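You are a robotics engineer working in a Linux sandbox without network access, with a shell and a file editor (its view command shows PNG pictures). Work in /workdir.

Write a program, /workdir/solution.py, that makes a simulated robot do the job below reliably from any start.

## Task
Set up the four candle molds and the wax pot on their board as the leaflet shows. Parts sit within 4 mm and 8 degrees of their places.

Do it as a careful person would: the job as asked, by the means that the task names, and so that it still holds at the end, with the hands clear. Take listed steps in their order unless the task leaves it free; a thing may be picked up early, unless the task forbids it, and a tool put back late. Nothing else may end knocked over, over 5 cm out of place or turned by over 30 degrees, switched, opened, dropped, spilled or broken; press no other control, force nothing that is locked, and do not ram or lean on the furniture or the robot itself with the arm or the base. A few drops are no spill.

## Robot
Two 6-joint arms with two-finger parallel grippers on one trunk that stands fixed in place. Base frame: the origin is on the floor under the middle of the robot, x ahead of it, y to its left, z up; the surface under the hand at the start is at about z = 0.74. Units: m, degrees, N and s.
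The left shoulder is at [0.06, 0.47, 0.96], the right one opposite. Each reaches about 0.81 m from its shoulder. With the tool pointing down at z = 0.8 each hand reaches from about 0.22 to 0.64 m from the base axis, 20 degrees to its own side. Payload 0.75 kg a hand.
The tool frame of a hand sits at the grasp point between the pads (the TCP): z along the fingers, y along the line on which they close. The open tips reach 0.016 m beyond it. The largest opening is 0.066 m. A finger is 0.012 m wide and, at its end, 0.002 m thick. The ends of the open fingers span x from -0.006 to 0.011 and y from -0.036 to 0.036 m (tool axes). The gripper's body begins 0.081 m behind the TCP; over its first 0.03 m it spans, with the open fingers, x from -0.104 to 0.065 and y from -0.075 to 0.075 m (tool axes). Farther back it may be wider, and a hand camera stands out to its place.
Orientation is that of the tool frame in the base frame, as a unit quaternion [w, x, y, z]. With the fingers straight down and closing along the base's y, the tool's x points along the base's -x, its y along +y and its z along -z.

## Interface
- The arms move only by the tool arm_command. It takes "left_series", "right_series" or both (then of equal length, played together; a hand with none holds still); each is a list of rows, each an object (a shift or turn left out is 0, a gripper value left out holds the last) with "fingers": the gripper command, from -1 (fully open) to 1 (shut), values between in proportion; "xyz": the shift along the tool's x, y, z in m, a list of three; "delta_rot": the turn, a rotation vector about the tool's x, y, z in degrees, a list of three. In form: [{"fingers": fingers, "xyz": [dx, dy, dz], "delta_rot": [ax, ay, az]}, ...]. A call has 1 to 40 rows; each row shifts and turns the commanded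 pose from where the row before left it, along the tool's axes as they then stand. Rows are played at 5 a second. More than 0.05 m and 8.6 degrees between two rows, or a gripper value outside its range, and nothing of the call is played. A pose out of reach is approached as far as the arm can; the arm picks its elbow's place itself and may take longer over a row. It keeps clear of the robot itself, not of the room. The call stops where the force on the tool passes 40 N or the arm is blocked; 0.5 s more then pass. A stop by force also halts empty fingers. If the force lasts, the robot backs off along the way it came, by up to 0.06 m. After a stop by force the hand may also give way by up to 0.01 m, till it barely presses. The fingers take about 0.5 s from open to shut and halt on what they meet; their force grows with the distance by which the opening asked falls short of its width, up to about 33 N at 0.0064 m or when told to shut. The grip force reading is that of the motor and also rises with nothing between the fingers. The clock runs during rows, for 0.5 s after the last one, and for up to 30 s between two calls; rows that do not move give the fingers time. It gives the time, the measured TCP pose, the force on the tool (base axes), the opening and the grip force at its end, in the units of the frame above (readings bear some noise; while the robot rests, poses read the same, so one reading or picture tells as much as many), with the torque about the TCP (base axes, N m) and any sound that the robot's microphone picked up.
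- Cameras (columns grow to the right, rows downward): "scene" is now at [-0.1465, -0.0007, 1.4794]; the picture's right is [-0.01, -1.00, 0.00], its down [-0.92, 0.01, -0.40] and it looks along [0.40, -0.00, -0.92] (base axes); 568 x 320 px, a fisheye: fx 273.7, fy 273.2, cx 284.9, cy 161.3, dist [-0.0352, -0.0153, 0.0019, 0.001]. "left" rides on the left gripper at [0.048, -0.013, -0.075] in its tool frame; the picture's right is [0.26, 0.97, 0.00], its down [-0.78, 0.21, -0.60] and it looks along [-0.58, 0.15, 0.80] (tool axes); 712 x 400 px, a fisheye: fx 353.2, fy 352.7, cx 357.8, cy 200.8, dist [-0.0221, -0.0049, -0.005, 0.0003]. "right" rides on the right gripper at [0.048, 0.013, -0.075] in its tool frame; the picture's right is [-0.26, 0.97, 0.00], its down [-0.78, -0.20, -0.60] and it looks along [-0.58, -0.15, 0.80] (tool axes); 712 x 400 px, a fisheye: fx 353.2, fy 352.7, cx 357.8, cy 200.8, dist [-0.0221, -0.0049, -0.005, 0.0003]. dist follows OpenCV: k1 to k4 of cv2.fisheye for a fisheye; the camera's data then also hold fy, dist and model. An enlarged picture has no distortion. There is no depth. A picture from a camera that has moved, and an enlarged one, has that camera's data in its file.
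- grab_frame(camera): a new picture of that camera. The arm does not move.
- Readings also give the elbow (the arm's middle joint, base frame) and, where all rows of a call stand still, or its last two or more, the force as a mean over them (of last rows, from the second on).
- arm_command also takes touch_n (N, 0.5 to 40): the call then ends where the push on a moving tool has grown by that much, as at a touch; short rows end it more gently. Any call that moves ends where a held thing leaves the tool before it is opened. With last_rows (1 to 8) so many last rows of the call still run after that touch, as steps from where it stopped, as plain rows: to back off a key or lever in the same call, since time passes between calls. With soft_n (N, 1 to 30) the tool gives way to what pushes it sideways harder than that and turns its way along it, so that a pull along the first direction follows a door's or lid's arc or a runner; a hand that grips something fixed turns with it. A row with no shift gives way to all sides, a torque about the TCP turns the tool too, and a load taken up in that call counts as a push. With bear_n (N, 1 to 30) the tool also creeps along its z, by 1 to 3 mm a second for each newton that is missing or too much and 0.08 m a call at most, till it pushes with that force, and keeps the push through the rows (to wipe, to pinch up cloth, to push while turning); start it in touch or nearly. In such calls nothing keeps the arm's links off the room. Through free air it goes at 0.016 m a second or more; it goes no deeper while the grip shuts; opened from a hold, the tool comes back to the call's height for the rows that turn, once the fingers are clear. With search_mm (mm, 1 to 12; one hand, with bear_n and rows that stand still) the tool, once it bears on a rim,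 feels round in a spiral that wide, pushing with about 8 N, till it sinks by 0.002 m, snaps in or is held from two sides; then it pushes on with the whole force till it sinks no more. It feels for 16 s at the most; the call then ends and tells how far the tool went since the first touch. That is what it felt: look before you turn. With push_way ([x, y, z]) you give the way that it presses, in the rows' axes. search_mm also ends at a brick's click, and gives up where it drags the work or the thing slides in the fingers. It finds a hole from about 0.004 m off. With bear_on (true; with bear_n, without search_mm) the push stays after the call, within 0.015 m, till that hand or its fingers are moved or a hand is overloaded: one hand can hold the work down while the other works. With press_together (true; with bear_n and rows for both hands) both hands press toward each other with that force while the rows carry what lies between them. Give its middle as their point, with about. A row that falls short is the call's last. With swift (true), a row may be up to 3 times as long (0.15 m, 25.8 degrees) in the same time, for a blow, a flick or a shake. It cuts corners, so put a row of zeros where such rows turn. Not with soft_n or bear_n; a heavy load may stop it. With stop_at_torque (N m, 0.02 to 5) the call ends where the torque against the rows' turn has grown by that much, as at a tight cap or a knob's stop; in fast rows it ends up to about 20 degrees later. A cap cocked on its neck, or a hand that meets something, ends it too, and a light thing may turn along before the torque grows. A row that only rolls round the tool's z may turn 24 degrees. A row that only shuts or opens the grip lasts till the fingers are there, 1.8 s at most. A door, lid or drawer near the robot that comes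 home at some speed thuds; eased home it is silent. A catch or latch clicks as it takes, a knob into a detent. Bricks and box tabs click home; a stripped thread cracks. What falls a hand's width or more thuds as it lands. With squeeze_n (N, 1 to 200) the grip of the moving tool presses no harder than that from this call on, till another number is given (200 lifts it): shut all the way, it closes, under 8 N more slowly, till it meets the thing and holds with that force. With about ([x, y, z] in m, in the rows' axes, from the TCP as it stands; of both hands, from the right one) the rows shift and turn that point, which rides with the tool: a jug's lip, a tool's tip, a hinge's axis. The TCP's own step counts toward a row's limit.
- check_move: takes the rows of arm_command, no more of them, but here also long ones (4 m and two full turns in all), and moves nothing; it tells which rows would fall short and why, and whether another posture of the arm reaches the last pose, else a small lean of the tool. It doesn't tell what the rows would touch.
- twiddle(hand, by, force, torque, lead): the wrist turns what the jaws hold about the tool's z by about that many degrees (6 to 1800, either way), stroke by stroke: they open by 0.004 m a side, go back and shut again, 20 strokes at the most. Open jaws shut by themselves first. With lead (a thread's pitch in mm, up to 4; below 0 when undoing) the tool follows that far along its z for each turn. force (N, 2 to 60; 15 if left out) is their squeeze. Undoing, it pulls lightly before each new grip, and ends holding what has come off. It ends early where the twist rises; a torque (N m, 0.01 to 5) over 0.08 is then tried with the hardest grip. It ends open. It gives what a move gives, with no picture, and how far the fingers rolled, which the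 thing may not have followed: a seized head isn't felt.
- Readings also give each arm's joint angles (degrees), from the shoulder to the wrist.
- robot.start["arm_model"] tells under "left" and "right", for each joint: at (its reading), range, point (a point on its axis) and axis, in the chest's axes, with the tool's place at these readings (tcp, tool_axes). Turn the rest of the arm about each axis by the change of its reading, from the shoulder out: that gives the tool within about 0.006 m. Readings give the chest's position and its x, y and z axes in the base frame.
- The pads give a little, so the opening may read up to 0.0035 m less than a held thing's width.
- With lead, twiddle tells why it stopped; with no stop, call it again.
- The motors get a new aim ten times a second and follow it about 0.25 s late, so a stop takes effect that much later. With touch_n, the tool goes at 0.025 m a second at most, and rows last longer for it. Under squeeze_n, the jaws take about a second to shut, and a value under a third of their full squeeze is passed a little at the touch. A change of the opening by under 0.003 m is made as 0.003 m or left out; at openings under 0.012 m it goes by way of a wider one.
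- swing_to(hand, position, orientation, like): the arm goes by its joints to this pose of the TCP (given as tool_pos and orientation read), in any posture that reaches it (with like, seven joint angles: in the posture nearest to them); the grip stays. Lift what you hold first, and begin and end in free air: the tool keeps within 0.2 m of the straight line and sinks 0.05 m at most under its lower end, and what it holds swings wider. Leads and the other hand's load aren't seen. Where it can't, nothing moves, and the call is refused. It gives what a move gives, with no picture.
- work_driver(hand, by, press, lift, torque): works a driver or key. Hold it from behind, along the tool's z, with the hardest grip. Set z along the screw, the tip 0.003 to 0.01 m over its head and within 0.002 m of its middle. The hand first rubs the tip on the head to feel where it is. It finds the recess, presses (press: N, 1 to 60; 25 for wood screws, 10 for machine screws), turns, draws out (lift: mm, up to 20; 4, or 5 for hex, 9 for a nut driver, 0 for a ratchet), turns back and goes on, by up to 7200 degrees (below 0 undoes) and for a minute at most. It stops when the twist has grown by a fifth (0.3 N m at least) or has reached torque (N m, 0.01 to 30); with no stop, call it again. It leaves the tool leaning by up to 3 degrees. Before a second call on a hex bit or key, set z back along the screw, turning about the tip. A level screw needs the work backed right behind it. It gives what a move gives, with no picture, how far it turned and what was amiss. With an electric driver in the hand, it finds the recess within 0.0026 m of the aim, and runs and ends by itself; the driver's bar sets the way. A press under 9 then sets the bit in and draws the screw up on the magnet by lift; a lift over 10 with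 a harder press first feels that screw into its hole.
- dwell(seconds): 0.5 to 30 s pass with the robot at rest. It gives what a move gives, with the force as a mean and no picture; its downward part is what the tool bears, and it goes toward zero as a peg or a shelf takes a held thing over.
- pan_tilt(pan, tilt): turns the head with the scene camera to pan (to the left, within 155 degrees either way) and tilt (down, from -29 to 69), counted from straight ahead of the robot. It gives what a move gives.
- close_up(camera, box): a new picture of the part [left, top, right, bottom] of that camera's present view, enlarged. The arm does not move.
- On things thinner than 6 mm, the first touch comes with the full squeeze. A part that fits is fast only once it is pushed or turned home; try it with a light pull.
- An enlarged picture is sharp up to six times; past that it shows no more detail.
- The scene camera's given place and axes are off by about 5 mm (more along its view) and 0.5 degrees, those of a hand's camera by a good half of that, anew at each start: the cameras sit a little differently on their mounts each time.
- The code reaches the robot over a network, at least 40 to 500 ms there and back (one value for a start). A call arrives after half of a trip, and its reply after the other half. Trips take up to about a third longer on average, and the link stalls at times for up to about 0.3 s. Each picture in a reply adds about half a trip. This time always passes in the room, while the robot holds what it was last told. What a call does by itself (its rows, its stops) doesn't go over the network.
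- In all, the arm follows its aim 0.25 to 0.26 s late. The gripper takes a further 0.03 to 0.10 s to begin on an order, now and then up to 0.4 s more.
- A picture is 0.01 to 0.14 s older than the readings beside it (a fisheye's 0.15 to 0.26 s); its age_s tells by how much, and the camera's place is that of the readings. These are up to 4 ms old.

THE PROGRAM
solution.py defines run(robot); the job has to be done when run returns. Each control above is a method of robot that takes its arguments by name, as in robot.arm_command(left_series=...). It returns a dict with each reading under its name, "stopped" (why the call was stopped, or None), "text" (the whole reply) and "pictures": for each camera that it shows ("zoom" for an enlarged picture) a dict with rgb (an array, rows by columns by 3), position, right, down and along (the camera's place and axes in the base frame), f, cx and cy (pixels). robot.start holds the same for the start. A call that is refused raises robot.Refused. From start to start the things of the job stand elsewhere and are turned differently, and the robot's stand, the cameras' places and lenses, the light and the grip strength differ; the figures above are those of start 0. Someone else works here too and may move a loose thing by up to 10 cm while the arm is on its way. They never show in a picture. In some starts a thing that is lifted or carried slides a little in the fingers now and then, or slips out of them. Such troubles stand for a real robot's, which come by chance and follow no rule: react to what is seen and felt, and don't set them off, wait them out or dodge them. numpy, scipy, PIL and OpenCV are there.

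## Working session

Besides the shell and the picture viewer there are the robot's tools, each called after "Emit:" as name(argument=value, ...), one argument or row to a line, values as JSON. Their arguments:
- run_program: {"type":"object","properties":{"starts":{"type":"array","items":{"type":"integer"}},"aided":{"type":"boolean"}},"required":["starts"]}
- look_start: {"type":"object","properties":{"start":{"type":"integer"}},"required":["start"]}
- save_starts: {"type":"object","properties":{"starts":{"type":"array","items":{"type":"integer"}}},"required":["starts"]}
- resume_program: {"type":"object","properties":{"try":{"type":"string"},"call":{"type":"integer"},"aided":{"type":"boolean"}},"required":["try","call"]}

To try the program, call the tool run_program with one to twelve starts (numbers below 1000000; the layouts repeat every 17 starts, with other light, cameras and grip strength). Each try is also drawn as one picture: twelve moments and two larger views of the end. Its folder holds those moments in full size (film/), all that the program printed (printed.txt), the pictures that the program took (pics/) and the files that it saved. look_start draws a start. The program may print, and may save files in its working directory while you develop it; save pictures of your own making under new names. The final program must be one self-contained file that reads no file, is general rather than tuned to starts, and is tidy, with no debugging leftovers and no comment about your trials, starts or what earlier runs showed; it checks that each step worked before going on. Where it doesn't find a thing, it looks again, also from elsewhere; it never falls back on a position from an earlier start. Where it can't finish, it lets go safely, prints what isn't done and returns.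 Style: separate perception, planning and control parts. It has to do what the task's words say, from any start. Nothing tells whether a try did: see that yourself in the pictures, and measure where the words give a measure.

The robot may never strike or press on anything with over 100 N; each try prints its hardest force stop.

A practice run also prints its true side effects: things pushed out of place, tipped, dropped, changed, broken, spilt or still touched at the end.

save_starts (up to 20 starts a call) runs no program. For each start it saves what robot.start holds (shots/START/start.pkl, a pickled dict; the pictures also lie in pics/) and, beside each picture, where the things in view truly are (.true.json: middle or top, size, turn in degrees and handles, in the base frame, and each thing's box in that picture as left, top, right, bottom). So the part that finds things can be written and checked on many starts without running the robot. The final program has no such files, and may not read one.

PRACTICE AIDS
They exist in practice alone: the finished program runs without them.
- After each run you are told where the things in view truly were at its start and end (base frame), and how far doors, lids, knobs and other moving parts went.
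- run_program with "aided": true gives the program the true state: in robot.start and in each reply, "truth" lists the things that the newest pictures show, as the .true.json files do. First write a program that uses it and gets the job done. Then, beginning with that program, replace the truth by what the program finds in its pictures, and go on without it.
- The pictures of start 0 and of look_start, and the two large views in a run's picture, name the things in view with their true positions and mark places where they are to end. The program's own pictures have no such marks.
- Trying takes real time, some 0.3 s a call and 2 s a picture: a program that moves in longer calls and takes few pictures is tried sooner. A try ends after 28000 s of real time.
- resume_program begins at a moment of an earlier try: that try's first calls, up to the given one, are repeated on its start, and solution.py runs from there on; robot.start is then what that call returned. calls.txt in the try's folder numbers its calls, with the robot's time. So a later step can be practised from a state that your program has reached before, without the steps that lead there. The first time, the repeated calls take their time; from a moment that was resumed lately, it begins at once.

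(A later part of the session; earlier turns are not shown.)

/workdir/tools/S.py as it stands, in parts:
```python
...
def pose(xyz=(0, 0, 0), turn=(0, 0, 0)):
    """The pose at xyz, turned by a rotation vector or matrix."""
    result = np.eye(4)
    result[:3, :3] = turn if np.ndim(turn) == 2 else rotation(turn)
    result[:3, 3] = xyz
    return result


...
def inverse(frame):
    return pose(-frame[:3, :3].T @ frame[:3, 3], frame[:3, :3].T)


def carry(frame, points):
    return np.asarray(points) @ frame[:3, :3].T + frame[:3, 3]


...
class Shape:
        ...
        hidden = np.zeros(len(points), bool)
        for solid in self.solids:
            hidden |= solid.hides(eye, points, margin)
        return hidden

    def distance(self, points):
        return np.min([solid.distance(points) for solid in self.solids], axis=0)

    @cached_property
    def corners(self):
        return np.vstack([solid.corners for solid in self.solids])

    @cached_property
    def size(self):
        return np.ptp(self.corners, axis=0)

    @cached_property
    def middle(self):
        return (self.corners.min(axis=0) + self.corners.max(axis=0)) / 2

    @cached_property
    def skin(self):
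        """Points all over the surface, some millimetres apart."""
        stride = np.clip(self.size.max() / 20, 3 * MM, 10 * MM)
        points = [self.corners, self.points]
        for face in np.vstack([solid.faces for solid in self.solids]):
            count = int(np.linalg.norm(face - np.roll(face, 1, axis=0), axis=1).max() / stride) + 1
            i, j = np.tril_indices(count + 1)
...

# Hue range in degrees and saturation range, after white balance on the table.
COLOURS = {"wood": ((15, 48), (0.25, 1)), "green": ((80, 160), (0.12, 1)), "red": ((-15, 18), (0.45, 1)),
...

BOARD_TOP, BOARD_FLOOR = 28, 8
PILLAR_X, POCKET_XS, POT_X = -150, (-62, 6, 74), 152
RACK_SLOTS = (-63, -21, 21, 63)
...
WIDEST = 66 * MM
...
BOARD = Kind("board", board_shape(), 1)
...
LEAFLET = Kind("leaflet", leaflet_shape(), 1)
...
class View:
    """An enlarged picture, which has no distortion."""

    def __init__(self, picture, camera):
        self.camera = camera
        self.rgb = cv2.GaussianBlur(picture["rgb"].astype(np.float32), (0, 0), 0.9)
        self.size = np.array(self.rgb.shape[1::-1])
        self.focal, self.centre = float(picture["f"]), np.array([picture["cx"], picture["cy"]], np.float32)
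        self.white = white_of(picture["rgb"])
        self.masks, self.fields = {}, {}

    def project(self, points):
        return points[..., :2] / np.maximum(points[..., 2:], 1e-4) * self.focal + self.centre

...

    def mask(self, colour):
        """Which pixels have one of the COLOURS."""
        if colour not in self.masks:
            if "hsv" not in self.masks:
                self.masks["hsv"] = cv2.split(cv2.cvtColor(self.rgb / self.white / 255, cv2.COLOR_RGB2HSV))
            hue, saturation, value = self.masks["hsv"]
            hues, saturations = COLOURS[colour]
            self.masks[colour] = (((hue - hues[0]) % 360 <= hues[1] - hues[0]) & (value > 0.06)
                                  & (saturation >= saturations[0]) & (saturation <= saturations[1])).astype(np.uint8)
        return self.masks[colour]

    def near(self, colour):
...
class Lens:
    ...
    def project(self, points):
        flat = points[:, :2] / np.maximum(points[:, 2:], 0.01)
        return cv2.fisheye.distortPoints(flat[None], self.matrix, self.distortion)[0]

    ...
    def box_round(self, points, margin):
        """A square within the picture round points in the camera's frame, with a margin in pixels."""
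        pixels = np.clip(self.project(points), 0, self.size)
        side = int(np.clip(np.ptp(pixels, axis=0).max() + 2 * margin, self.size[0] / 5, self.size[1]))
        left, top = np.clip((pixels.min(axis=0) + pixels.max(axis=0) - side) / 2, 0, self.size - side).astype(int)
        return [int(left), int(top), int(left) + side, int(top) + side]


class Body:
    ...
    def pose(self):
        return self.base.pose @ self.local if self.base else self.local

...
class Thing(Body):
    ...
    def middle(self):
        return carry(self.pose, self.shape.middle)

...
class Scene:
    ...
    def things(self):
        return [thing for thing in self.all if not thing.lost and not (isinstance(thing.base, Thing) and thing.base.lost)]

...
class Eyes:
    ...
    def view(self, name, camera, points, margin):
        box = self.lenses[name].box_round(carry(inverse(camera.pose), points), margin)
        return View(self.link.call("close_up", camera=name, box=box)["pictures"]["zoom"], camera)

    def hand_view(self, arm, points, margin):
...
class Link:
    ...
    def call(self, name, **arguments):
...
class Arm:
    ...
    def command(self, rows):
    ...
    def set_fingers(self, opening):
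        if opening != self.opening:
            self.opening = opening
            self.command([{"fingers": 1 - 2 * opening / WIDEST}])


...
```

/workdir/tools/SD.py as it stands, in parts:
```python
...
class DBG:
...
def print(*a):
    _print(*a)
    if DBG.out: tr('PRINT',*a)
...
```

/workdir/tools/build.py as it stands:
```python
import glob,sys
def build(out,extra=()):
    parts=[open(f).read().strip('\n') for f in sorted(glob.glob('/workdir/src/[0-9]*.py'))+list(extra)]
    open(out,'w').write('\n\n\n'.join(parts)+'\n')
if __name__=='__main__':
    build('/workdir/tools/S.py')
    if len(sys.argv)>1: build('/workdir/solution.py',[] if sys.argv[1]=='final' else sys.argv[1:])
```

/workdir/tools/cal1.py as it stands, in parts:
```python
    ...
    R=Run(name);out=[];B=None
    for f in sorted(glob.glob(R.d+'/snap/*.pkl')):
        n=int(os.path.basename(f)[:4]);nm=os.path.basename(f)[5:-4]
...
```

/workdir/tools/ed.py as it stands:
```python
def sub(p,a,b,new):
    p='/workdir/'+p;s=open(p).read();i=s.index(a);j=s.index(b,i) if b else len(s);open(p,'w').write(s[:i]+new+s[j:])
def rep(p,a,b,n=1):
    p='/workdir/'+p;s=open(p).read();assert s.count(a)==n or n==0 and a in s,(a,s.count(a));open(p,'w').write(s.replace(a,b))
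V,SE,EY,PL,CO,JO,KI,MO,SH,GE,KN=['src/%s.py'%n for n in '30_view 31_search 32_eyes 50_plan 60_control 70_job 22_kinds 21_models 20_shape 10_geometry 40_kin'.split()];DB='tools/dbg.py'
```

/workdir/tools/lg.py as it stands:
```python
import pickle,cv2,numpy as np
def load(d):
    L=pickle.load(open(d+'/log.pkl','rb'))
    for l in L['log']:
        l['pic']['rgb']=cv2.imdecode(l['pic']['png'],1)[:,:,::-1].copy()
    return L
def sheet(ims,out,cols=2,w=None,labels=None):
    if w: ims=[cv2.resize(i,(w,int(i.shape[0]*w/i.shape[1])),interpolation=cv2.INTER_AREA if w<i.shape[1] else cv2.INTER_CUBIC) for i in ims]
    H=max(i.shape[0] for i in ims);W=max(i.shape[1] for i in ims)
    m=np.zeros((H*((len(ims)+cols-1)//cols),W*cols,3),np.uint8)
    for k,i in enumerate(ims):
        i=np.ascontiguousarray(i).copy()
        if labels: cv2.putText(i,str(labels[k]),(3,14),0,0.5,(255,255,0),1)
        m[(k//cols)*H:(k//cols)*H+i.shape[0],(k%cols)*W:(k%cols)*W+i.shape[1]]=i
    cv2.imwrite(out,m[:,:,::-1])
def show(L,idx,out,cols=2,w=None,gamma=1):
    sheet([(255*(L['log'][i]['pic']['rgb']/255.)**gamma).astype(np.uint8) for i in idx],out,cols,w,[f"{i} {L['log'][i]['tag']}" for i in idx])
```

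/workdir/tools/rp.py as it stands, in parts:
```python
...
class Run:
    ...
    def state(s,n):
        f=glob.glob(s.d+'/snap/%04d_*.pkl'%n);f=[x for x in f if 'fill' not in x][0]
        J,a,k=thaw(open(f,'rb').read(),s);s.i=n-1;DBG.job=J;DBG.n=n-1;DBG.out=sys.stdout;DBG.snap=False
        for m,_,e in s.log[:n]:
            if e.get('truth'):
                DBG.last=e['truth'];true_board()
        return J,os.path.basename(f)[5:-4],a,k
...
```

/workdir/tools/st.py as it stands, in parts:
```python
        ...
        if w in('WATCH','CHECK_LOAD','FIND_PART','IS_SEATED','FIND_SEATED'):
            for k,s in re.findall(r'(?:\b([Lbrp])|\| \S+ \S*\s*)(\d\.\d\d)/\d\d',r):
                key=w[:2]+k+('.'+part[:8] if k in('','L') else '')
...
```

View /workdir/view/a.png

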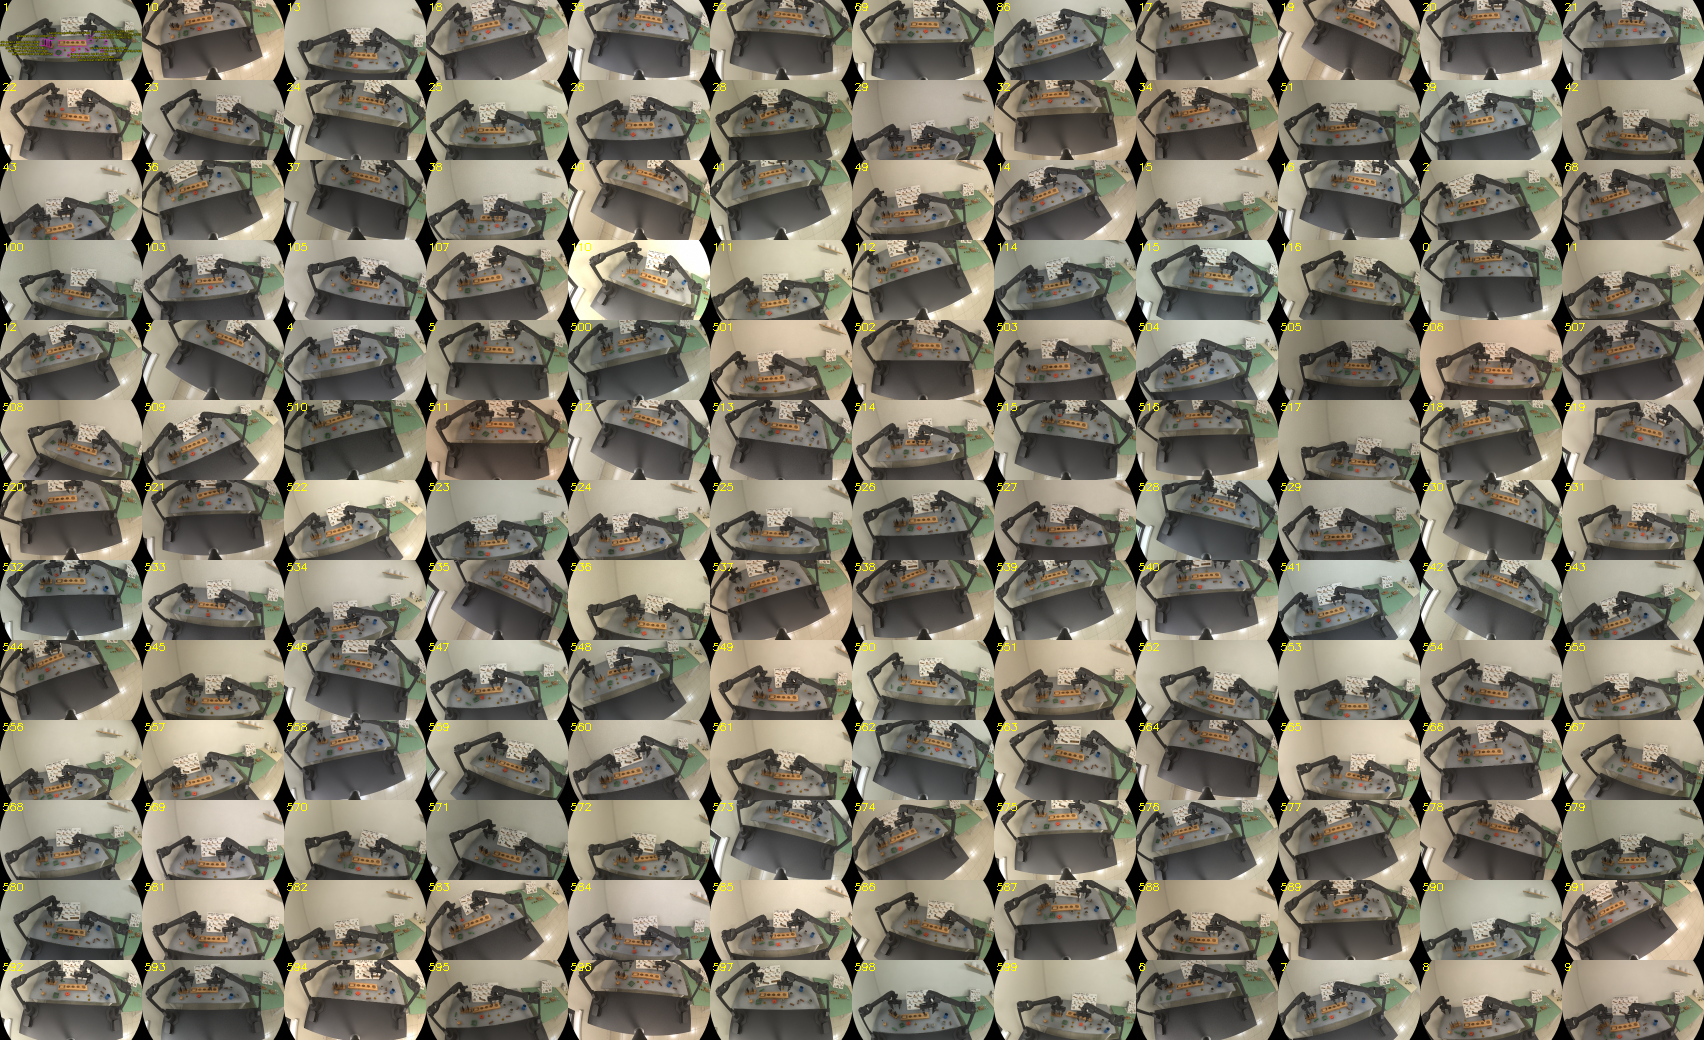

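View /workdir/view/b.png

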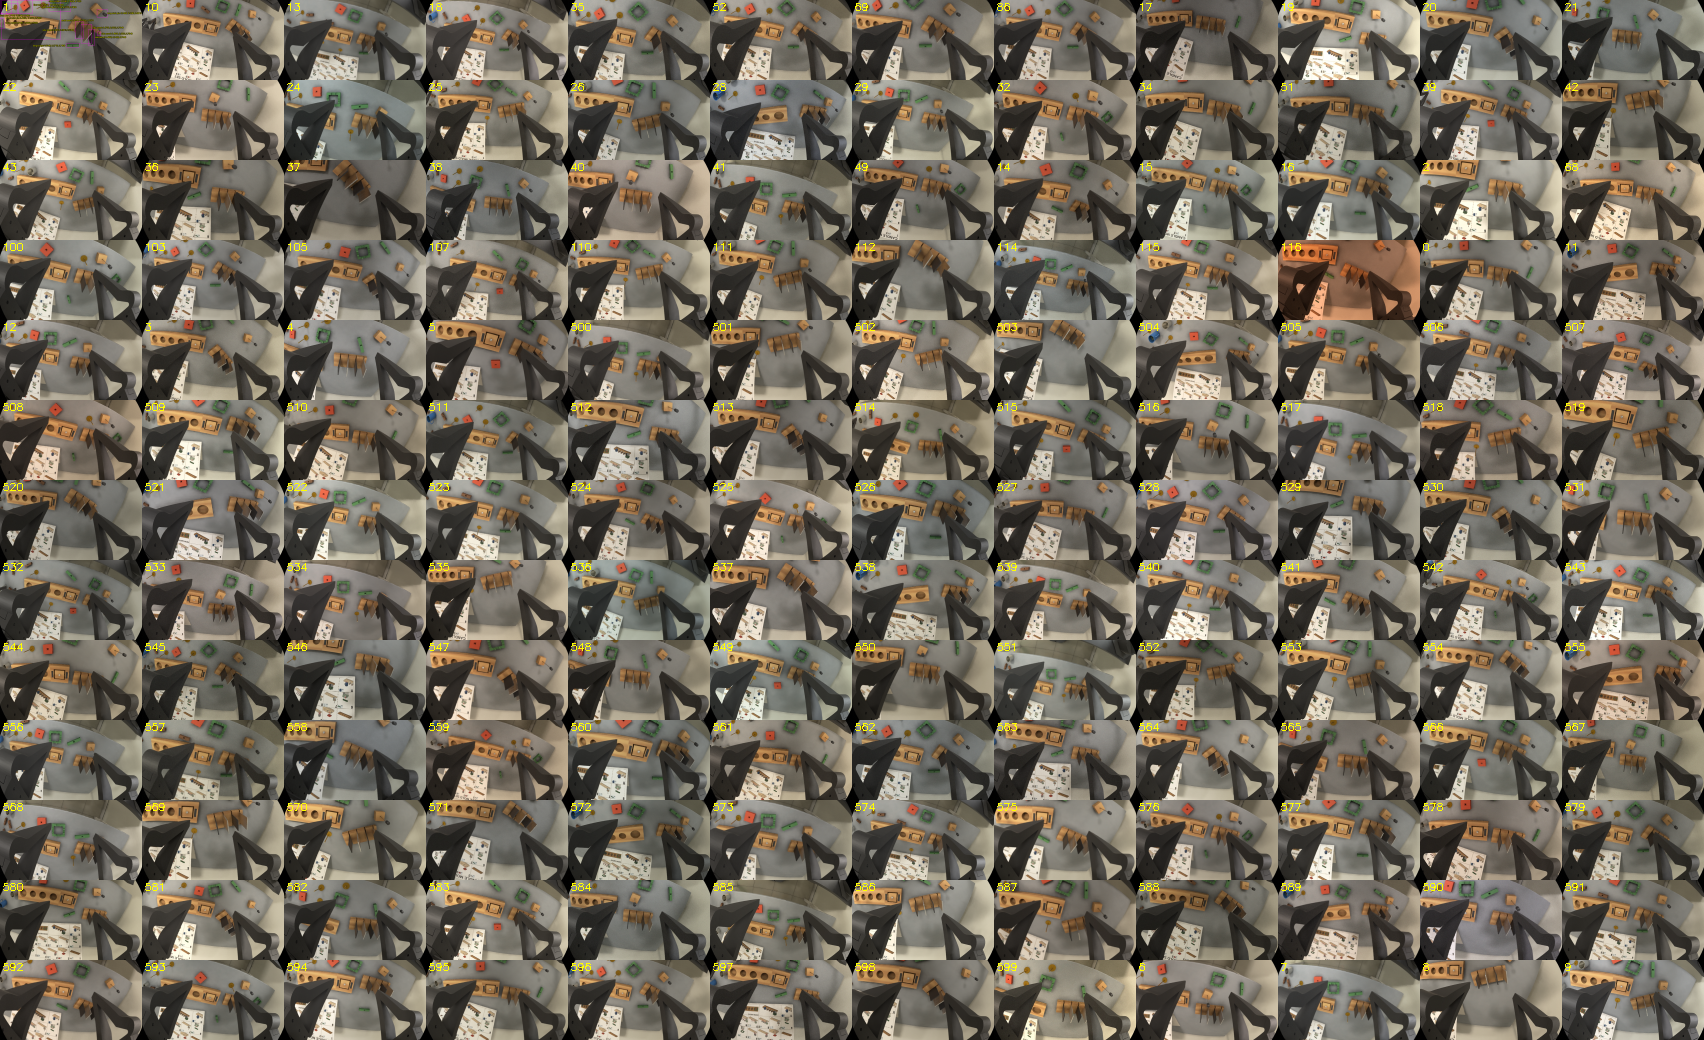

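```bash
cd /workdir/tools; export OMP_NUM_THREADS=1 OPENBLAS_NUM_THREADS=1; python3 - <<'E'
import sys,glob,cv2,numpy as np
from lg import sheet
L=[('036_start110',206),('036_start112',194),('033_start103',200),('033_start105',197),('036_start110',261),('036_start112',202)]
ims=[cv2.imread(glob.glob('/workdir/runs/%s/ov/%04d_*.jpg'%a)[0])[:,:,::-1] for a in L]
sheet(ims,'/workdir/view/a.png',3,520,['%s %d'%a for a in L])
E
for a in "036_start110 206" "036_start112 194" "033_start103 200" "033_start105 197" "036_start110 261" "036_start112 202"; do set -- $a; awk -v n=$2 '$1==n' ../runs/$1/trace.txt | cut -c1-260; done
```

```text
 206  500.7       WATCH l L0.76/299 dh(0.0 0.0 -0.1)(-0.0 -0.0 -0.0) @(-150.0 0.5 111.9)(0.0 -0.2 90.0) ERR (-0.0 0.5 -0.5) yaw -0.0 tilt 0.2/1 b0.42/48(0.0 0.0 0.0) | wide p 0.00/0 @(-150.1 27.3 8.0)(-0.4 0.6 -0.3) ERR (-0.4 0.8 -0.0) yaw -0.3 tilt 0.7/0 | wi
 206  500.7       settle n0 off(-0.0 -0.1 0.9) 0.2 F[2 0 0]
 194  463.0       WATCH l L0.75/275 dh(-0.0 -0.0 0.0)(0.1 -0.1 0.0) @(-149.6 -0.0 122.8)(0.0 -0.1 90.1) ERR (0.5 -0.8 -0.5) yaw 0.1 tilt 0.1/0 b1.00/67(0.1 0.2 0.1) | wide p 0.14/69 @(-150.1 27.4 7.9)(-0.3 0.0 -0.1) ERR (-0.2 -2.3 -0.1) yaw -0.1 tilt 0.3/2 | w
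 200  508.3       WATCH l L0.91/271 dh(0.0 0.0 -0.0)(0.0 -0.0 -0.0) @(-150.3 0.2 111.1)(0.2 0.2 -90.4) ERR (0.8 1.5 -0.2) yaw -0.4 tilt 0.2/0 b0.72/287(-0.8 0.4 0.3) | wide p 0.07/28 @(-150.2 27.7 6.5)(-0.1 0.4 -179.7) ERR (0.7 1.3 -1.5) yaw -0.7 tilt 0.4/0 | 
 200  508.3       settle n0 off(0.2 -0.0 0.1) 0.4 F[ 2 -2  0]
 197  443.9       WATCH l L0.87/267 dh(0.0 -0.1 0.0)(0.0 -0.1 0.1) @(-150.3 -0.4 121.6)(0.1 0.1 -179.7) ERR (-0.2 0.4 -0.8) yaw 0.3 tilt 0.2/0 b0.98/360(-0.4 -0.1 -0.0) | wide p 0.30/33 @(-149.1 26.5 8.0)(-0.2 0.4 1.1) ERR (0.8 -2.4 -0.0) yaw 1.1 tilt 0.4/2 | 
 261  609.9   FIND_SEATED l b0.00/10(0.0 0.0 0.0) | long w 0.93/88 @(-150.0 -0.1 34.0)(-0.1 -0.5 165.0) ERR (-0.1 0.4 -0.5) yaw 0.0 tilt 0.5/1 0.2s 0.9318181818181818
 261  609.9   PRINT Placed a long wick pin.
 261  609.9 fill votive mold (74.0 0.0 8.0)
 261  609.9   take r lean10 c0.2 w45 q[ 14  27 108 -12  47 114]
 202  479.1   FIND_SEATED l b0.12/40(0.0 0.0 0.0) | collar 0.77/300 @(-149.8 0.5 97.9)(0.0 0.0 90.1) ERR (0.3 -1.3 -0.4) yaw 0.1 tilt 0.0/0 1.2s 0.7733333333333333
 202  479.1   PRINT Placed a collar.
 202  479.1 fill bridge (-150.0 0.0 108.0)
 202  479.1   take l lean10 c0.4 w16 q[ 24  20 130   7  41  21]
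```

View /workdir/view/a.png

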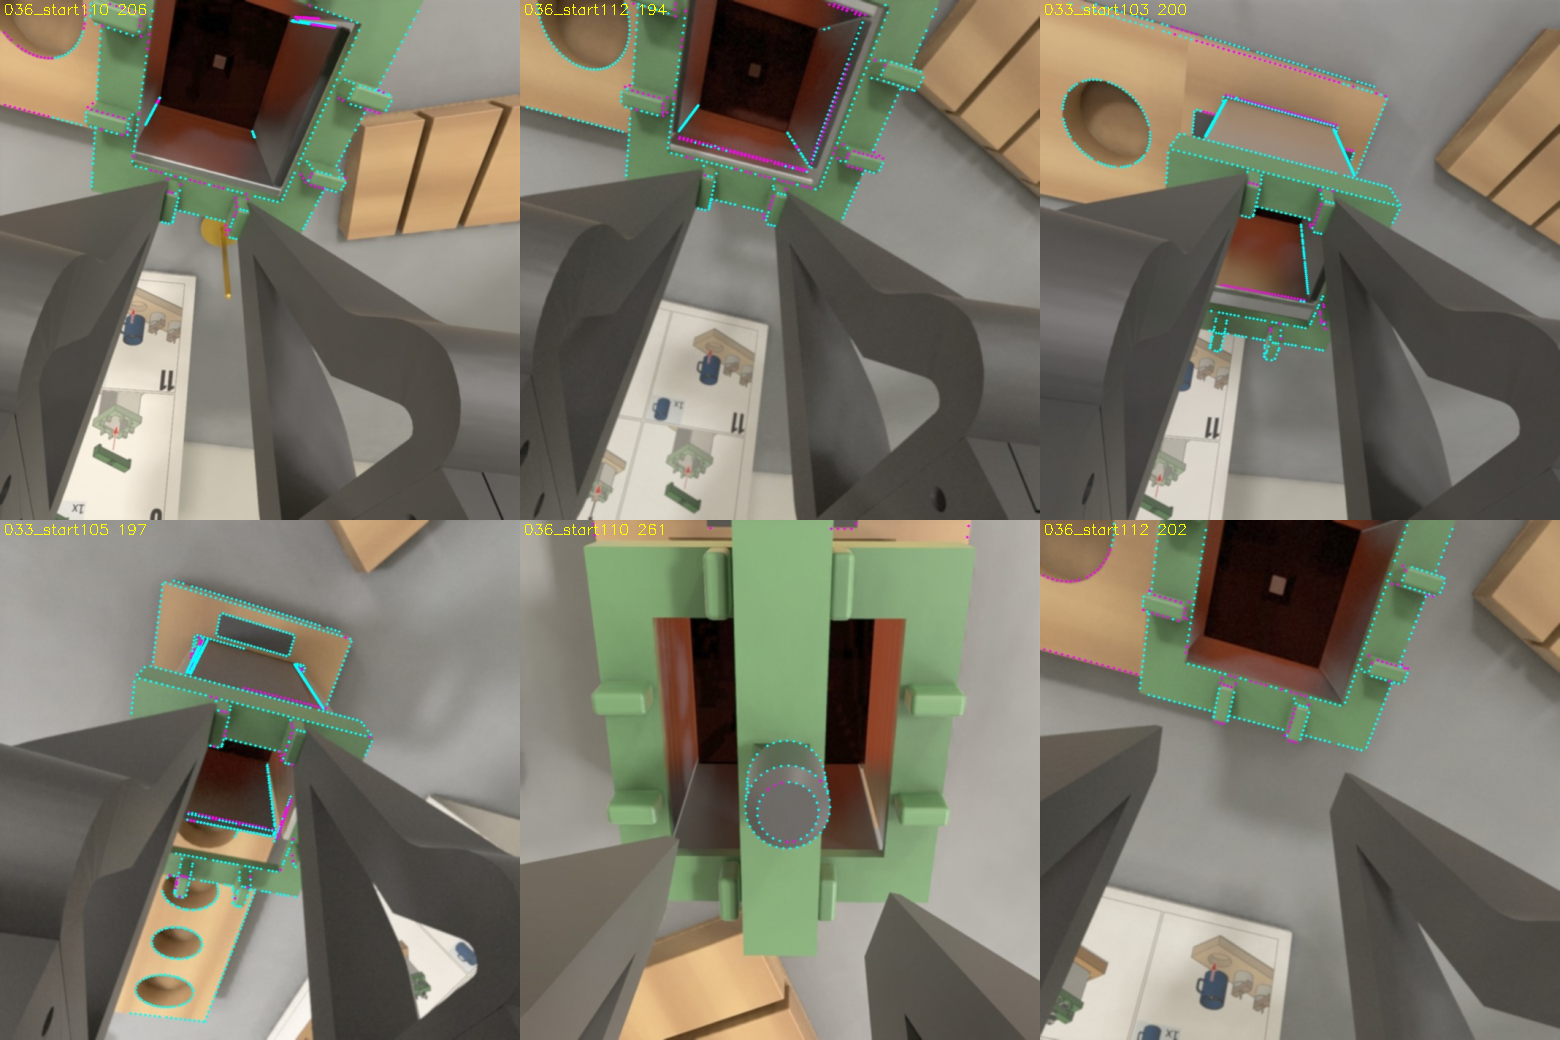

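```bash
cd /workdir/tools; export OMP_NUM_THREADS=1 OPENBLAS_NUM_THREADS=1; cat ed.py; cat > t72.py <<'E'
import sys,glob,cv2,numpy as np,pickle
np.set_printoptions(precision=2,suppress=True,linewidth=200)
def white_of(rgb, guess=None):
    pixels = rgb[::4, ::4].reshape(-1, 3).astype(np.float32) + 1
    pixels = pixels[(pixels.min(axis=1) > 40) & (pixels.max(axis=1) < 250)]
    tints = pixels / pixels.mean(axis=1, keepdims=True)
    white = np.median(tints, axis=0) if guess is None else guess
    balanced = tints / white
    g = balanced.min(axis=1) > 0.85 * balanced.max(axis=1)
    return (np.median(tints[g], axis=0) if g.sum() > 200 else white),np.percentile(pixels[g].mean(1),70) if g.any() else 0,g.mean()
for name in sys.argv[1:]:
    d=glob.glob('/workdir/runs/%s*'%name)[0];log=pickle.load(open(d+'/calls.pkl','rb'));pics=sorted(glob.glob(d+'/pics/*_zoom.png'))
    cams=[a['camera'] for n,a,e in log if n=='close_up']
    for c in ('scene','left','right'):
        w0,b0,_=white_of(cv2.imread(d+'/pics/000_%s.png'%c)[:,:,::-1])
        R=[white_of(cv2.imread(f)[:,:,::-1],w0) for f,k in zip(pics,cams) if k==c]
        W=np.array([r[0] for r in R]);B=np.array([r[1] for r in R])
        print(name,c,w0,'%.0f'%b0,len(R),'min',W.min(0),'med',np.median(W,0),'max',W.max(0),'bright',np.percentile(B,[0,10,50,90,100]),'share %.2f'%min(r[2] for r in R))
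E
python3 t72.py 036_start116 036_start110 036_start112 036_start115
```

```text
def sub(p,a,b,new):
    p='/workdir/'+p;s=open(p).read();i=s.index(a);j=s.index(b,i) if b else len(s);open(p,'w').write(s[:i]+new+s[j:])
def rep(p,a,b,n=1):
    p='/workdir/'+p;s=open(p).read();assert s.count(a)==n or n==0 and a in s,(a,s.count(a));open(p,'w').write(s.replace(a,b))
V,SE,EY,PL,CO,JO,KI,MO,SH,GE,KN=['src/%s.py'%n for n in '30_view 31_search 32_eyes 50_plan 60_control 70_job 22_kinds 21_models 20_shape 10_geometry 40_kin'.split()];DB='tools/dbg.py'
036_start116 scene [1.06 1.03 0.9 ] 165 18 min [1.04 1.02 0.92] med [1.04 1.03 0.94] max [1.06 1.03 0.94] bright [125.33 126.23 131.   135.67 136.  ] share 0.81
036_start116 left [1.33 0.95 0.72] 118 51 min [1.31 0.95 0.68] med [1.32 0.95 0.73] max [1.36 0.96 0.74] bright [ 93.67 103.   114.   130.   153.67] share 0.37
036_start116 right [1.04 1.02 0.94] 157 14 min [1.04 1.02 0.92] med [1.04 1.02 0.94] max [1.06 1.02 0.95] bright [127.   134.13 150.33 171.07 181.  ] share 0.61
036_start110 scene [1.05 1.02 0.93] 167 3 min [1.05 1.02 0.92] med [1.05 1.02 0.94] max [1.06 1.02 0.94] bright [182.   184.2  193.   202.33 204.67] share 0.68
036_start110 left [1.06 1.01 0.93] 152 83 min [1.03 1.01 0.89] med [1.05 1.01 0.94] max [1.09 1.02 0.96] bright [107.67 117.   128.67 156.87 208.33] share 0.44
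036_start110 right [1.   1.01 0.99] 145 43 min [0.98 1.   0.96] med [0.99 1.01 1.  ] max [1.02 1.02 1.01] bright [122.67 128.67 147.   162.8  176.67] share 0.44
036_start112 scene [1.06 1.02 0.92] 162 3 min [1.05 1.02 0.92] med [1.05 1.02 0.93] max [1.06 1.02 0.93] bright [139.   141.93 153.67 153.93 154.  ] share 0.77
036_start112 left [1.04 1.02 0.94] 137 76 min [1.02 1.01 0.92] med [1.04 1.01 0.94] max [1.06 1.02 0.96] bright [ 85.33 102.67 115.17 134.33 187.  ] share 0.49
036_start112 right [1.05 1.01 0.94] 128 43 min [1.03 1.01 0.91] med [1.05 1.01 0.94] max [1.07 1.02 0.96] bright [ 93.67 101.67 115.67 131.2  138.33] share 0.37
036_start115 scene [0.99 1.03 0.98] 172 3 min [0.96 1.03 0.98] med [0.97 1.03 1.01] max [0.99 1.04 1.01] bright [156.   156.27 157.33 158.13 158.33] share 0.86
036_start115 left [1.07 1.01 0.92] 146 60 min [1.05 1.   0.88] med [1.06 1.01 0.93] max [1.1  1.02 0.95] bright [ 99.67 112.67 125.67 145.63 204.67] share 0.46
036_start115 right [0.96 1.02 1.02] 154 55 min [0.94 1.02 1.  ] med [0.96 1.02 1.02] max [0.97 1.03 1.04] bright [111.67 120.67 132.67 158.4  174.  ] share 0.38
```

```bash
cd /workdir/tools; export OMP_NUM_THREADS=1 OPENBLAS_NUM_THREADS=1; python3 - <<'E'
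from ed import *
rep(V,'''    def __init__(self, picture, camera):
        self.camera = camera
        self.rgb = cv2.GaussianBlur(picture["rgb"].astype(np.float32), (0, 0), 0.9)
''','''    def __init__(self, picture, camera, gains):
        self.camera = camera
        self.rgb = cv2.GaussianBlur(picture["rgb"] * gains, (0, 0), 0.9)
''')
rep(V,'''        self.white = white_of(picture["rgb"])
        self.masks, self.fields = {}, {}
''','''        self.masks, self.fields = {}, {}
''')
rep(V,'''    def mask(self, colour):
        """Which pixels have one of the COLOURS."""
        if colour not in self.masks:
            if "hsv" not in self.masks:
                self.masks["hsv"] = cv2.split(cv2.cvtColor(self.rgb / self.white / 255, cv2.COLOR_RGB2HSV))
            hue, saturation, value = self.masks["hsv"]
            hues, saturations = COLOURS[colour]
            self.masks[colour] = (((hue - hues[0]) % 360 <= hues[1] - hues[0]) & (value > 0.06)
                                  & (saturation >= saturations[0]) & (saturation <= saturations[1])).astype(np.uint8)
        return self.masks[colour]
''','''    @cached_property
    def hsv(self):
        return cv2.split(cv2.cvtColor(self.rgb / tint_of(self.rgb, 0.8) / 255, cv2.COLOR_RGB2HSV))

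    def mask(self, colour):
        """Which pixels have one of the COLOURS."""
        if colour not in self.masks:
            (hue, saturation, value), (first, last, palest) = self.hsv, COLOURS[colour]
            matches = ((hue - first) % 360 <= last - first) & (saturation >= palest) & (value > 0.06)
            self.masks[colour] = matches.astype(np.uint8)
        return self.masks[colour]
''')
sub(V,'def white_of','    def project(self, points):\n        flat','''def tint_of(rgb, greyness):
    """The colour cast of a picture, from the pixels whose weakest channel has at least that share of the strongest."""
    pixels = rgb[::4, ::4].reshape(-1, 3).astype(np.float32)
    low, high = pixels.min(axis=1), pixels.max(axis=1)
    grey = pixels[(low > np.maximum(greyness * high, 40)) & (high < 250)]
    return np.median(grey / grey.mean(axis=1, keepdims=True), axis=0) if len(grey) > 200 else np.ones(3, np.float32)


class Lens:
    """The fisheye of one camera, and the gains that even out its colours, going by a wide picture that is mostly grey."""

    def __init__(self, picture):
        self.matrix = np.array([[picture["f"], 0, picture["cx"]], [0, picture["fy"], picture["cy"]], [0, 0, 1]], float)
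        self.distortion, self.size = np.array(picture["dist"], float), np.array(picture["rgb"].shape[1::-1])
        gain = np.clip(110 / np.percentile(picture["rgb"] + 1.0, 75), 1, 4)
        self.gains = (gain / tint_of(gain * picture["rgb"], 0)).astype(np.float32)

''')
rep(EY,'''        box = self.lenses[name].box_round(carry(inverse(camera.pose), points), margin)
        return View(self.link.call("close_up", camera=name, box=box)["pictures"]["zoom"], camera)
''','''        lens = self.lenses[name]
        box = lens.box_round(carry(inverse(camera.pose), points), margin)
        return View(self.link.call("close_up", camera=name, box=box)["pictures"]["zoom"], camera, lens.gains)
''')
sub(MO,'# Hue range','\nBOARD_TOP,','''# First and last hue in degrees and least saturation, after white balance on the table.
COLOURS = {"wood": (13, 56, 0.25), "green": (78, 165, 0.12), "red": (-15, 20, 0.45), "blue": (188, 240, 0.3),
           "brass": (30, 64, 0.4), "brown": (3, 40, 0.2)}
''')
rep(CO,'''            self.command([{"fingers": 1 - 2 * opening / WIDEST}])''','''            self.command([{"fingers": max(-1.0, 1 - 2 * opening / WIDEST)}])''')
rep('tools/rp.py','''        for m,_,e in s.log[:n]:''','''        for c,l in J.eyes.lenses.items():
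            if not hasattr(l,'gains'): l.gains=Lens({'f':1,'fy':1,'cx':0,'cy':0,'dist':[0]*4,'rgb':cv2.imread(s.d+'/pics/000_%s.png'%c)[:,:,::-1]}).gains
        for m,_,e in s.log[:n]:''')
E
grep -n "View(" *.py | grep -v "^S" | head -20
cat > t73.py <<'E'
from rp import *
import re,io
# replay eye calls of a run and compare supports with the trace
name=sys.argv[1];every=int(sys.argv[2]) if len(sys.argv)>2 else 1
R=Run(name);old={}
for l in open(R.d+'/trace.txt'):
    m=re.match(r'\s*(\d+)\s+[\d.]+\s+(WATCH|FIND_PART|CHECK_LOAD|FIND_SEATED|CALIBRATE)(.*)',l)
    if m: old[int(m.group(1))]=m.group(2)+m.group(3)
D=[]
for n in list(old)[::every]:
    J,nm,a,k=R.state(n);DBG.out=io.StringIO()
    try: getattr(J.eyes,nm)(*a,**k)
    except Trouble as e: pass
    new=DBG.out.getvalue();DBG.sight=[]
    so,sn=[[float(x) for x in re.findall(r'(\d\.\d\d)/\d',t)] for t in (old[n],new)]
    if len(so)!=len(sn) or so and np.abs(np.subtract(so,sn)).max()>0.08: print(n,nm,so,sn)
    else: D+=list(np.subtract(sn,so))
print(name,len(D),np.mean(D).round(3),np.std(D).round(3))
E
(python3 t73.py 036_start116 & python3 t73.py 036_start110 2; wait) 2>&1 | tail -40
```

```text
t1.py:8:    l=L['log'][i];v=View(l['pic']);cam=Body(v.read_pose.copy(),spread=spread(20,5))
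t15.py:14:corr={h:np.mean([step_between(View(L['log'][i]['pic']).read_pose,raised(c,0.002)) for i,c in cams.items() if L['log'][i]['cam']==h],0) for h in('left','right')}
t15.py:23:    v=View(L['log'][i]['pic']);cam=Body(nudged(v.read_pose,corr['left']),spread=spread(5,1.0));th=Body(R,allp);s=Sighting(v,cam,th)
t15.py:34:    v=View(L['log'][i]['pic']);cam=Body(nudged(v.read_pose,corr['left']),spread=spread(5,0.5));th=Body(upright(0.349,0.328,0.744),lp);s=Sighting(v,cam,th)
t16.py:10:corr={h:np.mean([step_between(View(L['log'][i]['pic']).read_pose,raised(c,0.002)) for i,c in cams.items() if L['log'][i]['cam']==h],0) for h in('left','right')}
t16.py:18:            v=View(L['log'][i]['pic']);cam=Body(nudged(v.read_pose,corr['right']),spread=spread(5,0.5));s=Sighting(v,cam,th)
t17.py:6:    V=[View(L['log'][i]['pic']) for i in (1,2,3)]
t18.py:3:L=load('../runs/013_start17');v=View(L['log'][4]['pic']);C=v.read_pose
t19.py:6:        c=Chain(S0,h);r=L['log'][i]['r'];v=View(L['log'][i]['pic'])
t2.py:28:    l=L['log'][i];v=View(l['pic']);cam=Body(v.read_pose.copy(),spread=spread(20,5))
t21.py:5:    E.head=Body(camera_pose(f.pics.pop(0)));views=[View(p) for p in f.pics]
t3.py:22:items=[Sighting(View(L['log'][i]['pic']),Body(raised(c,-0.004),spread=spread(20,5)),board) for i,c in cams.items()]
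t4.py:53:corr={h:np.mean([step_between(View(L['log'][i]['pic']).read_pose,raised(c,0.002)) for i,c in cams.items() if L['log'][i]['cam']==h],0) for h in('left','right')}
t4.py:59:        v=View(L['log'][i]['pic']);cam=Body(nudged(v.read_pose,corr[L['log'][i]['cam']]),spread=spread(5,1.0));s=Sighting(v,cam,th)
t5.py:9:        d=step_between(c.forward(q),tool_pose(l['r'],h)); v=View(l['pic'])
t50.py:6:    E.head=Body(camera_pose(P[0]));views=[View(p,E.head) for p in P[1:]]
t6.py:5:v=View(L['log'][10]['pic']);k=712/520
t65.py:12:    views=[View(R.reply(i)['pictures']['zoom'],c) for i,(c,b) in zip(idx,cams)];t=time.time()
t7.py:17:views={i:View(l['pic']) for i,l in data}
t8.py:9:        h=l['cam'];v=View(dict(l['pic'],rgb=cv2.imdecode(l['pic']['png'],1)[:,:,::-1]))
186 find_part [0.0] [0.86]
196 find_part [0.0] [0.8]
226 find_part [0.0] [0.88]
236 find_part [0.0] [0.85]
266 find_part [0.0] [0.89]
276 find_part [0.0] [0.89]
036_start116 74 0.004 0.02
036_start110 109 -0.001 0.009
```

```bash
cd /workdir/tools; export OMP_NUM_THREADS=1 OPENBLAS_NUM_THREADS=1; cat > t74.py <<'E'
from rp import *
import re,io
name=sys.argv[1];every=int(sys.argv[2]);modes=sys.argv[3:]
rng=np.random.default_rng(0)
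F={'none':lambda x:x,'dark':lambda x:x*0.45+rng.normal(0,1.5,x.shape),'bright':lambda x:x*1.6,'blue':lambda x:x*(0.72,1,1.35),'warm':lambda x:x*(1.35,0.95,0.7),'green':lambda x:x*(0.9,1.15,0.9),
   'blur':lambda x:cv2.GaussianBlur(x,(0,0),2.0)+rng.normal(0,1.5,x.shape),'noise':lambda x:x+rng.normal(0,6,x.shape)}
mode='none'
def deg(rgb): return np.clip(F[mode](rgb.astype(np.float32)),0,255).astype(np.uint8)
class R2(Run):
    def reply(s,i):
        e=Run.reply(s,i)
        for p in e['pictures'].values(): p['rgb']=deg(p['rgb'])
        return e
R=R2(name);ns=sorted(int(os.path.basename(f)[:4]) for f in glob.glob(R.d+'/snap/*.pkl') if 'fill' not in f and 'fallen' not in f)
first=[n for n in ns if glob.glob(R.d+'/snap/%04d_survey.pkl'%n) or glob.glob(R.d+'/snap/%04d_find_mount.pkl'%n)][:3]
ns=sorted(set(first+ns[::every]));SD.DBG.snap=False
def go(n):
    J,nm,a,k=R.state(n);DBG.out=io.StringIO()
    for c,l in J.eyes.lenses.items(): l.gains=Lens({'f':1,'fy':1,'cx':0,'cy':0,'dist':[0]*4,'rgb':deg(cv2.imread(R.d+'/pics/000_%s.png'%c)[:,:,::-1])}).gains
    r=None
    try: r=getattr(J.eyes,nm)(*a,**k)
    except Trouble as e: r=str(e)
    DBG.sight=[]
    P=[(t.kind.name,t.middle()) for t in J.scene.things() if t.kind not in (LEAFLET,BOARD)]+[('tool',x.pose[:3,3]) for x in J.arms]+[('mount',x.mount[:3,3]) for x in J.arms]
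    return nm,r,P,len(J.arms[0].calibration.samples)+len(J.arms[1].calibration.samples)
for n in ns:
    mode='none';nm,r0,P0,c0=go(n);out=[]
    for mode in modes:
        _,r,P,c=go(n)
        d,w=max((min([np.linalg.norm(p-q) for k2,q in P if k2==k]+[9]),k) for k,p in P0)
        if d>(0.003 if nm=='survey' else 0.001) or isinstance(r,str)!=isinstance(r0,str) or c!=c0 or isinstance(r,float) and r<min(0.65,r0-0.1): out.append('%s: %s %.1f %s'%(mode,w,d*1e3,(r if r else '') if c==c0 else 'nocal'))
    if out: print(name,n,nm,'; '.join(out),flush=True)
print(name,len(ns),'done')
E
time (timeout 570 python3 t74.py 036_start111 5 dark bright blue warm blur noise > o1.txt 2>&1 & timeout 570 python3 t74.py 036_start114 5 dark bright blue warm blur noise > o2.txt 2>&1; wait); cat o1.txt o2.txt
```

```text
Traceback (most recent call last):
  File "/workdir/tools/t74.py", line 32, in <module>
    if out: print(name,n,nm,'; '.join(out),flush=True)
            ~~~~~^^^^^^^^^^^^^^^^^^^^^^^^^^^^^^^^^^^^^
TypeError: print() got an unexpected keyword argument 'flush'
Traceback (most recent call last):
  File "/workdir/tools/t74.py", line 4, in <module>
    rng=np.random.default_rng(0)
        ^^
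NameError: name 'np' is not defined
real	1m31.004s
user	1m30.667s
sys	0m0.553s
```

```bash
cd /workdir/tools; export OMP_NUM_THREADS=1 OPENBLAS_NUM_THREADS=1; cat build.py; sed -i "s/,flush=True)/);sys.stdout.flush()/" t74.py
time (timeout 570 python3 t74.py 036_start111 5 dark bright blue warm blur noise > o1.txt 2>&1 & sleep 3; timeout 560 python3 t74.py 036_start114 5 dark bright blue warm blur noise > o2.txt 2>&1; wait); cat o1.txt o2.txt
```

```text
import glob,sys
def build(out,extra=()):
    parts=[open(f).read().strip('\n') for f in sorted(glob.glob('/workdir/src/[0-9]*.py'))+list(extra)]
    open(out,'w').write('\n\n\n'.join(parts)+'\n')
if __name__=='__main__':
    build('/workdir/tools/S.py')
    if len(sys.argv)>1: build('/workdir/solution.py',[] if sys.argv[1]=='final' else sys.argv[1:])
036_start111 7 survey blur: wide panel 9000.0 ; noise: narrow panel 11.0 
036_start111 222 find_part noise: long wick pin 2.9 
036_start111 363 find_seated blur: bridge 0.2 0.48333333333333334
036_start111 25 done
036_start114 7 survey blur: collar 9000.0 
036_start114 240 find_part dark: long wick pin 2.9 ; bright: pin block 3.7 ; blur: long wick pin 2.8 
036_start114 25 done
real	4m7.703s
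user	7m32.038s
sys	0m6.003s
```

```bash
cd /workdir/tools; export OMP_NUM_THREADS=1 OPENBLAS_NUM_THREADS=1; grep -h "FIND_PART.*long w" ../runs/03[36]*/trace.txt | cut -c1-220; python3 - <<'E'
import sys,glob,cv2,numpy as np
from lg import sheet
L=[('036_start114',240),('036_start111',222)]
ims=[cv2.imread(glob.glob('/workdir/runs/%s/ov/%04d_*.jpg'%a)[0])[:,:,::-1] for a in L]
sheet(ims,'/workdir/view/a.png',2,700,['%s %d'%a for a in L])
E
```

```text
 263  617.8     FIND_PART l p0.84/154(1.1 1.0 0.1) | long w 0.96/99 @(-326.1 -138.6 4.1)(0.1 -1.2 -49.1) ERR (-1.0 -1.8 -0.4) yaw 0.0 tilt 1.2/1 0.6s 
 250  613.6     FIND_PART l p1.00/87(-1.2 -0.8 2.2) | long w 0.93/121 @(-361.6 -166.1 2.9)(-0.6 -1.1 155.6) ERR (-0.8 -0.4 -1.6) yaw 0.0 tilt 1.2/1 0.9s 
 230  525.0     FIND_PART l p0.99/155(-1.6 -0.1 3.0) | long w 0.86/101 @(-442.3 -118.2 4.5)(0.2 -0.8 130.5) ERR (-0.8 -2.2 -0.0) yaw 0.0 tilt 0.8/1 0.8s 
 218  523.9     FIND_PART l p1.00/135(1.1 1.8 4.4) | long w 0.91/104 @(-392.4 -85.4 5.4)(0.2 -1.3 -12.9) ERR (-0.6 -0.8 0.9) yaw 0.0 tilt 1.3/1 0.9s 
 234  557.3     FIND_PART l p1.00/133(0.4 0.2 3.5) | long w 0.97/102 @(-417.5 -113.0 4.8)(-0.7 -0.2 43.6) ERR (-0.2 -0.2 0.3) yaw 0.0 tilt 0.7/1 1.0s 
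 222  553.2     FIND_PART l p0.99/155(1.1 0.7 2.9) | long w 0.90/105 @(-368.3 -61.1 6.8)(0.1 -0.9 -43.0) ERR (-0.2 -0.1 2.3) yaw 0.0 tilt 0.9/1 0.6s 
 264  618.4     FIND_PART l p0.98/129(0.3 0.9 3.2) | long w 0.94/88 @(-382.2 -173.0 4.3)(0.3 -0.9 91.4) ERR (1.4 -4.5 -0.2) yaw 0.0 tilt 1.0/1 0.9s 
 240  622.0     FIND_PART l p1.00/111(0.4 -0.9 3.8) | long w 0.77/78 @(-346.3 -112.2 7.7)(0.2 -0.9 -120.1) ERR (0.9 1.8 3.2) yaw 0.0 tilt 0.9/1 1.0s 
 217  539.3     FIND_PART l p1.00/150(0.4 -0.9 3.8) | long w 0.93/123 @(-355.6 -140.4 4.9)(-0.0 -0.9 157.9) ERR (0.4 0.7 0.4) yaw 0.0 tilt 0.9/1 1.0s 
```

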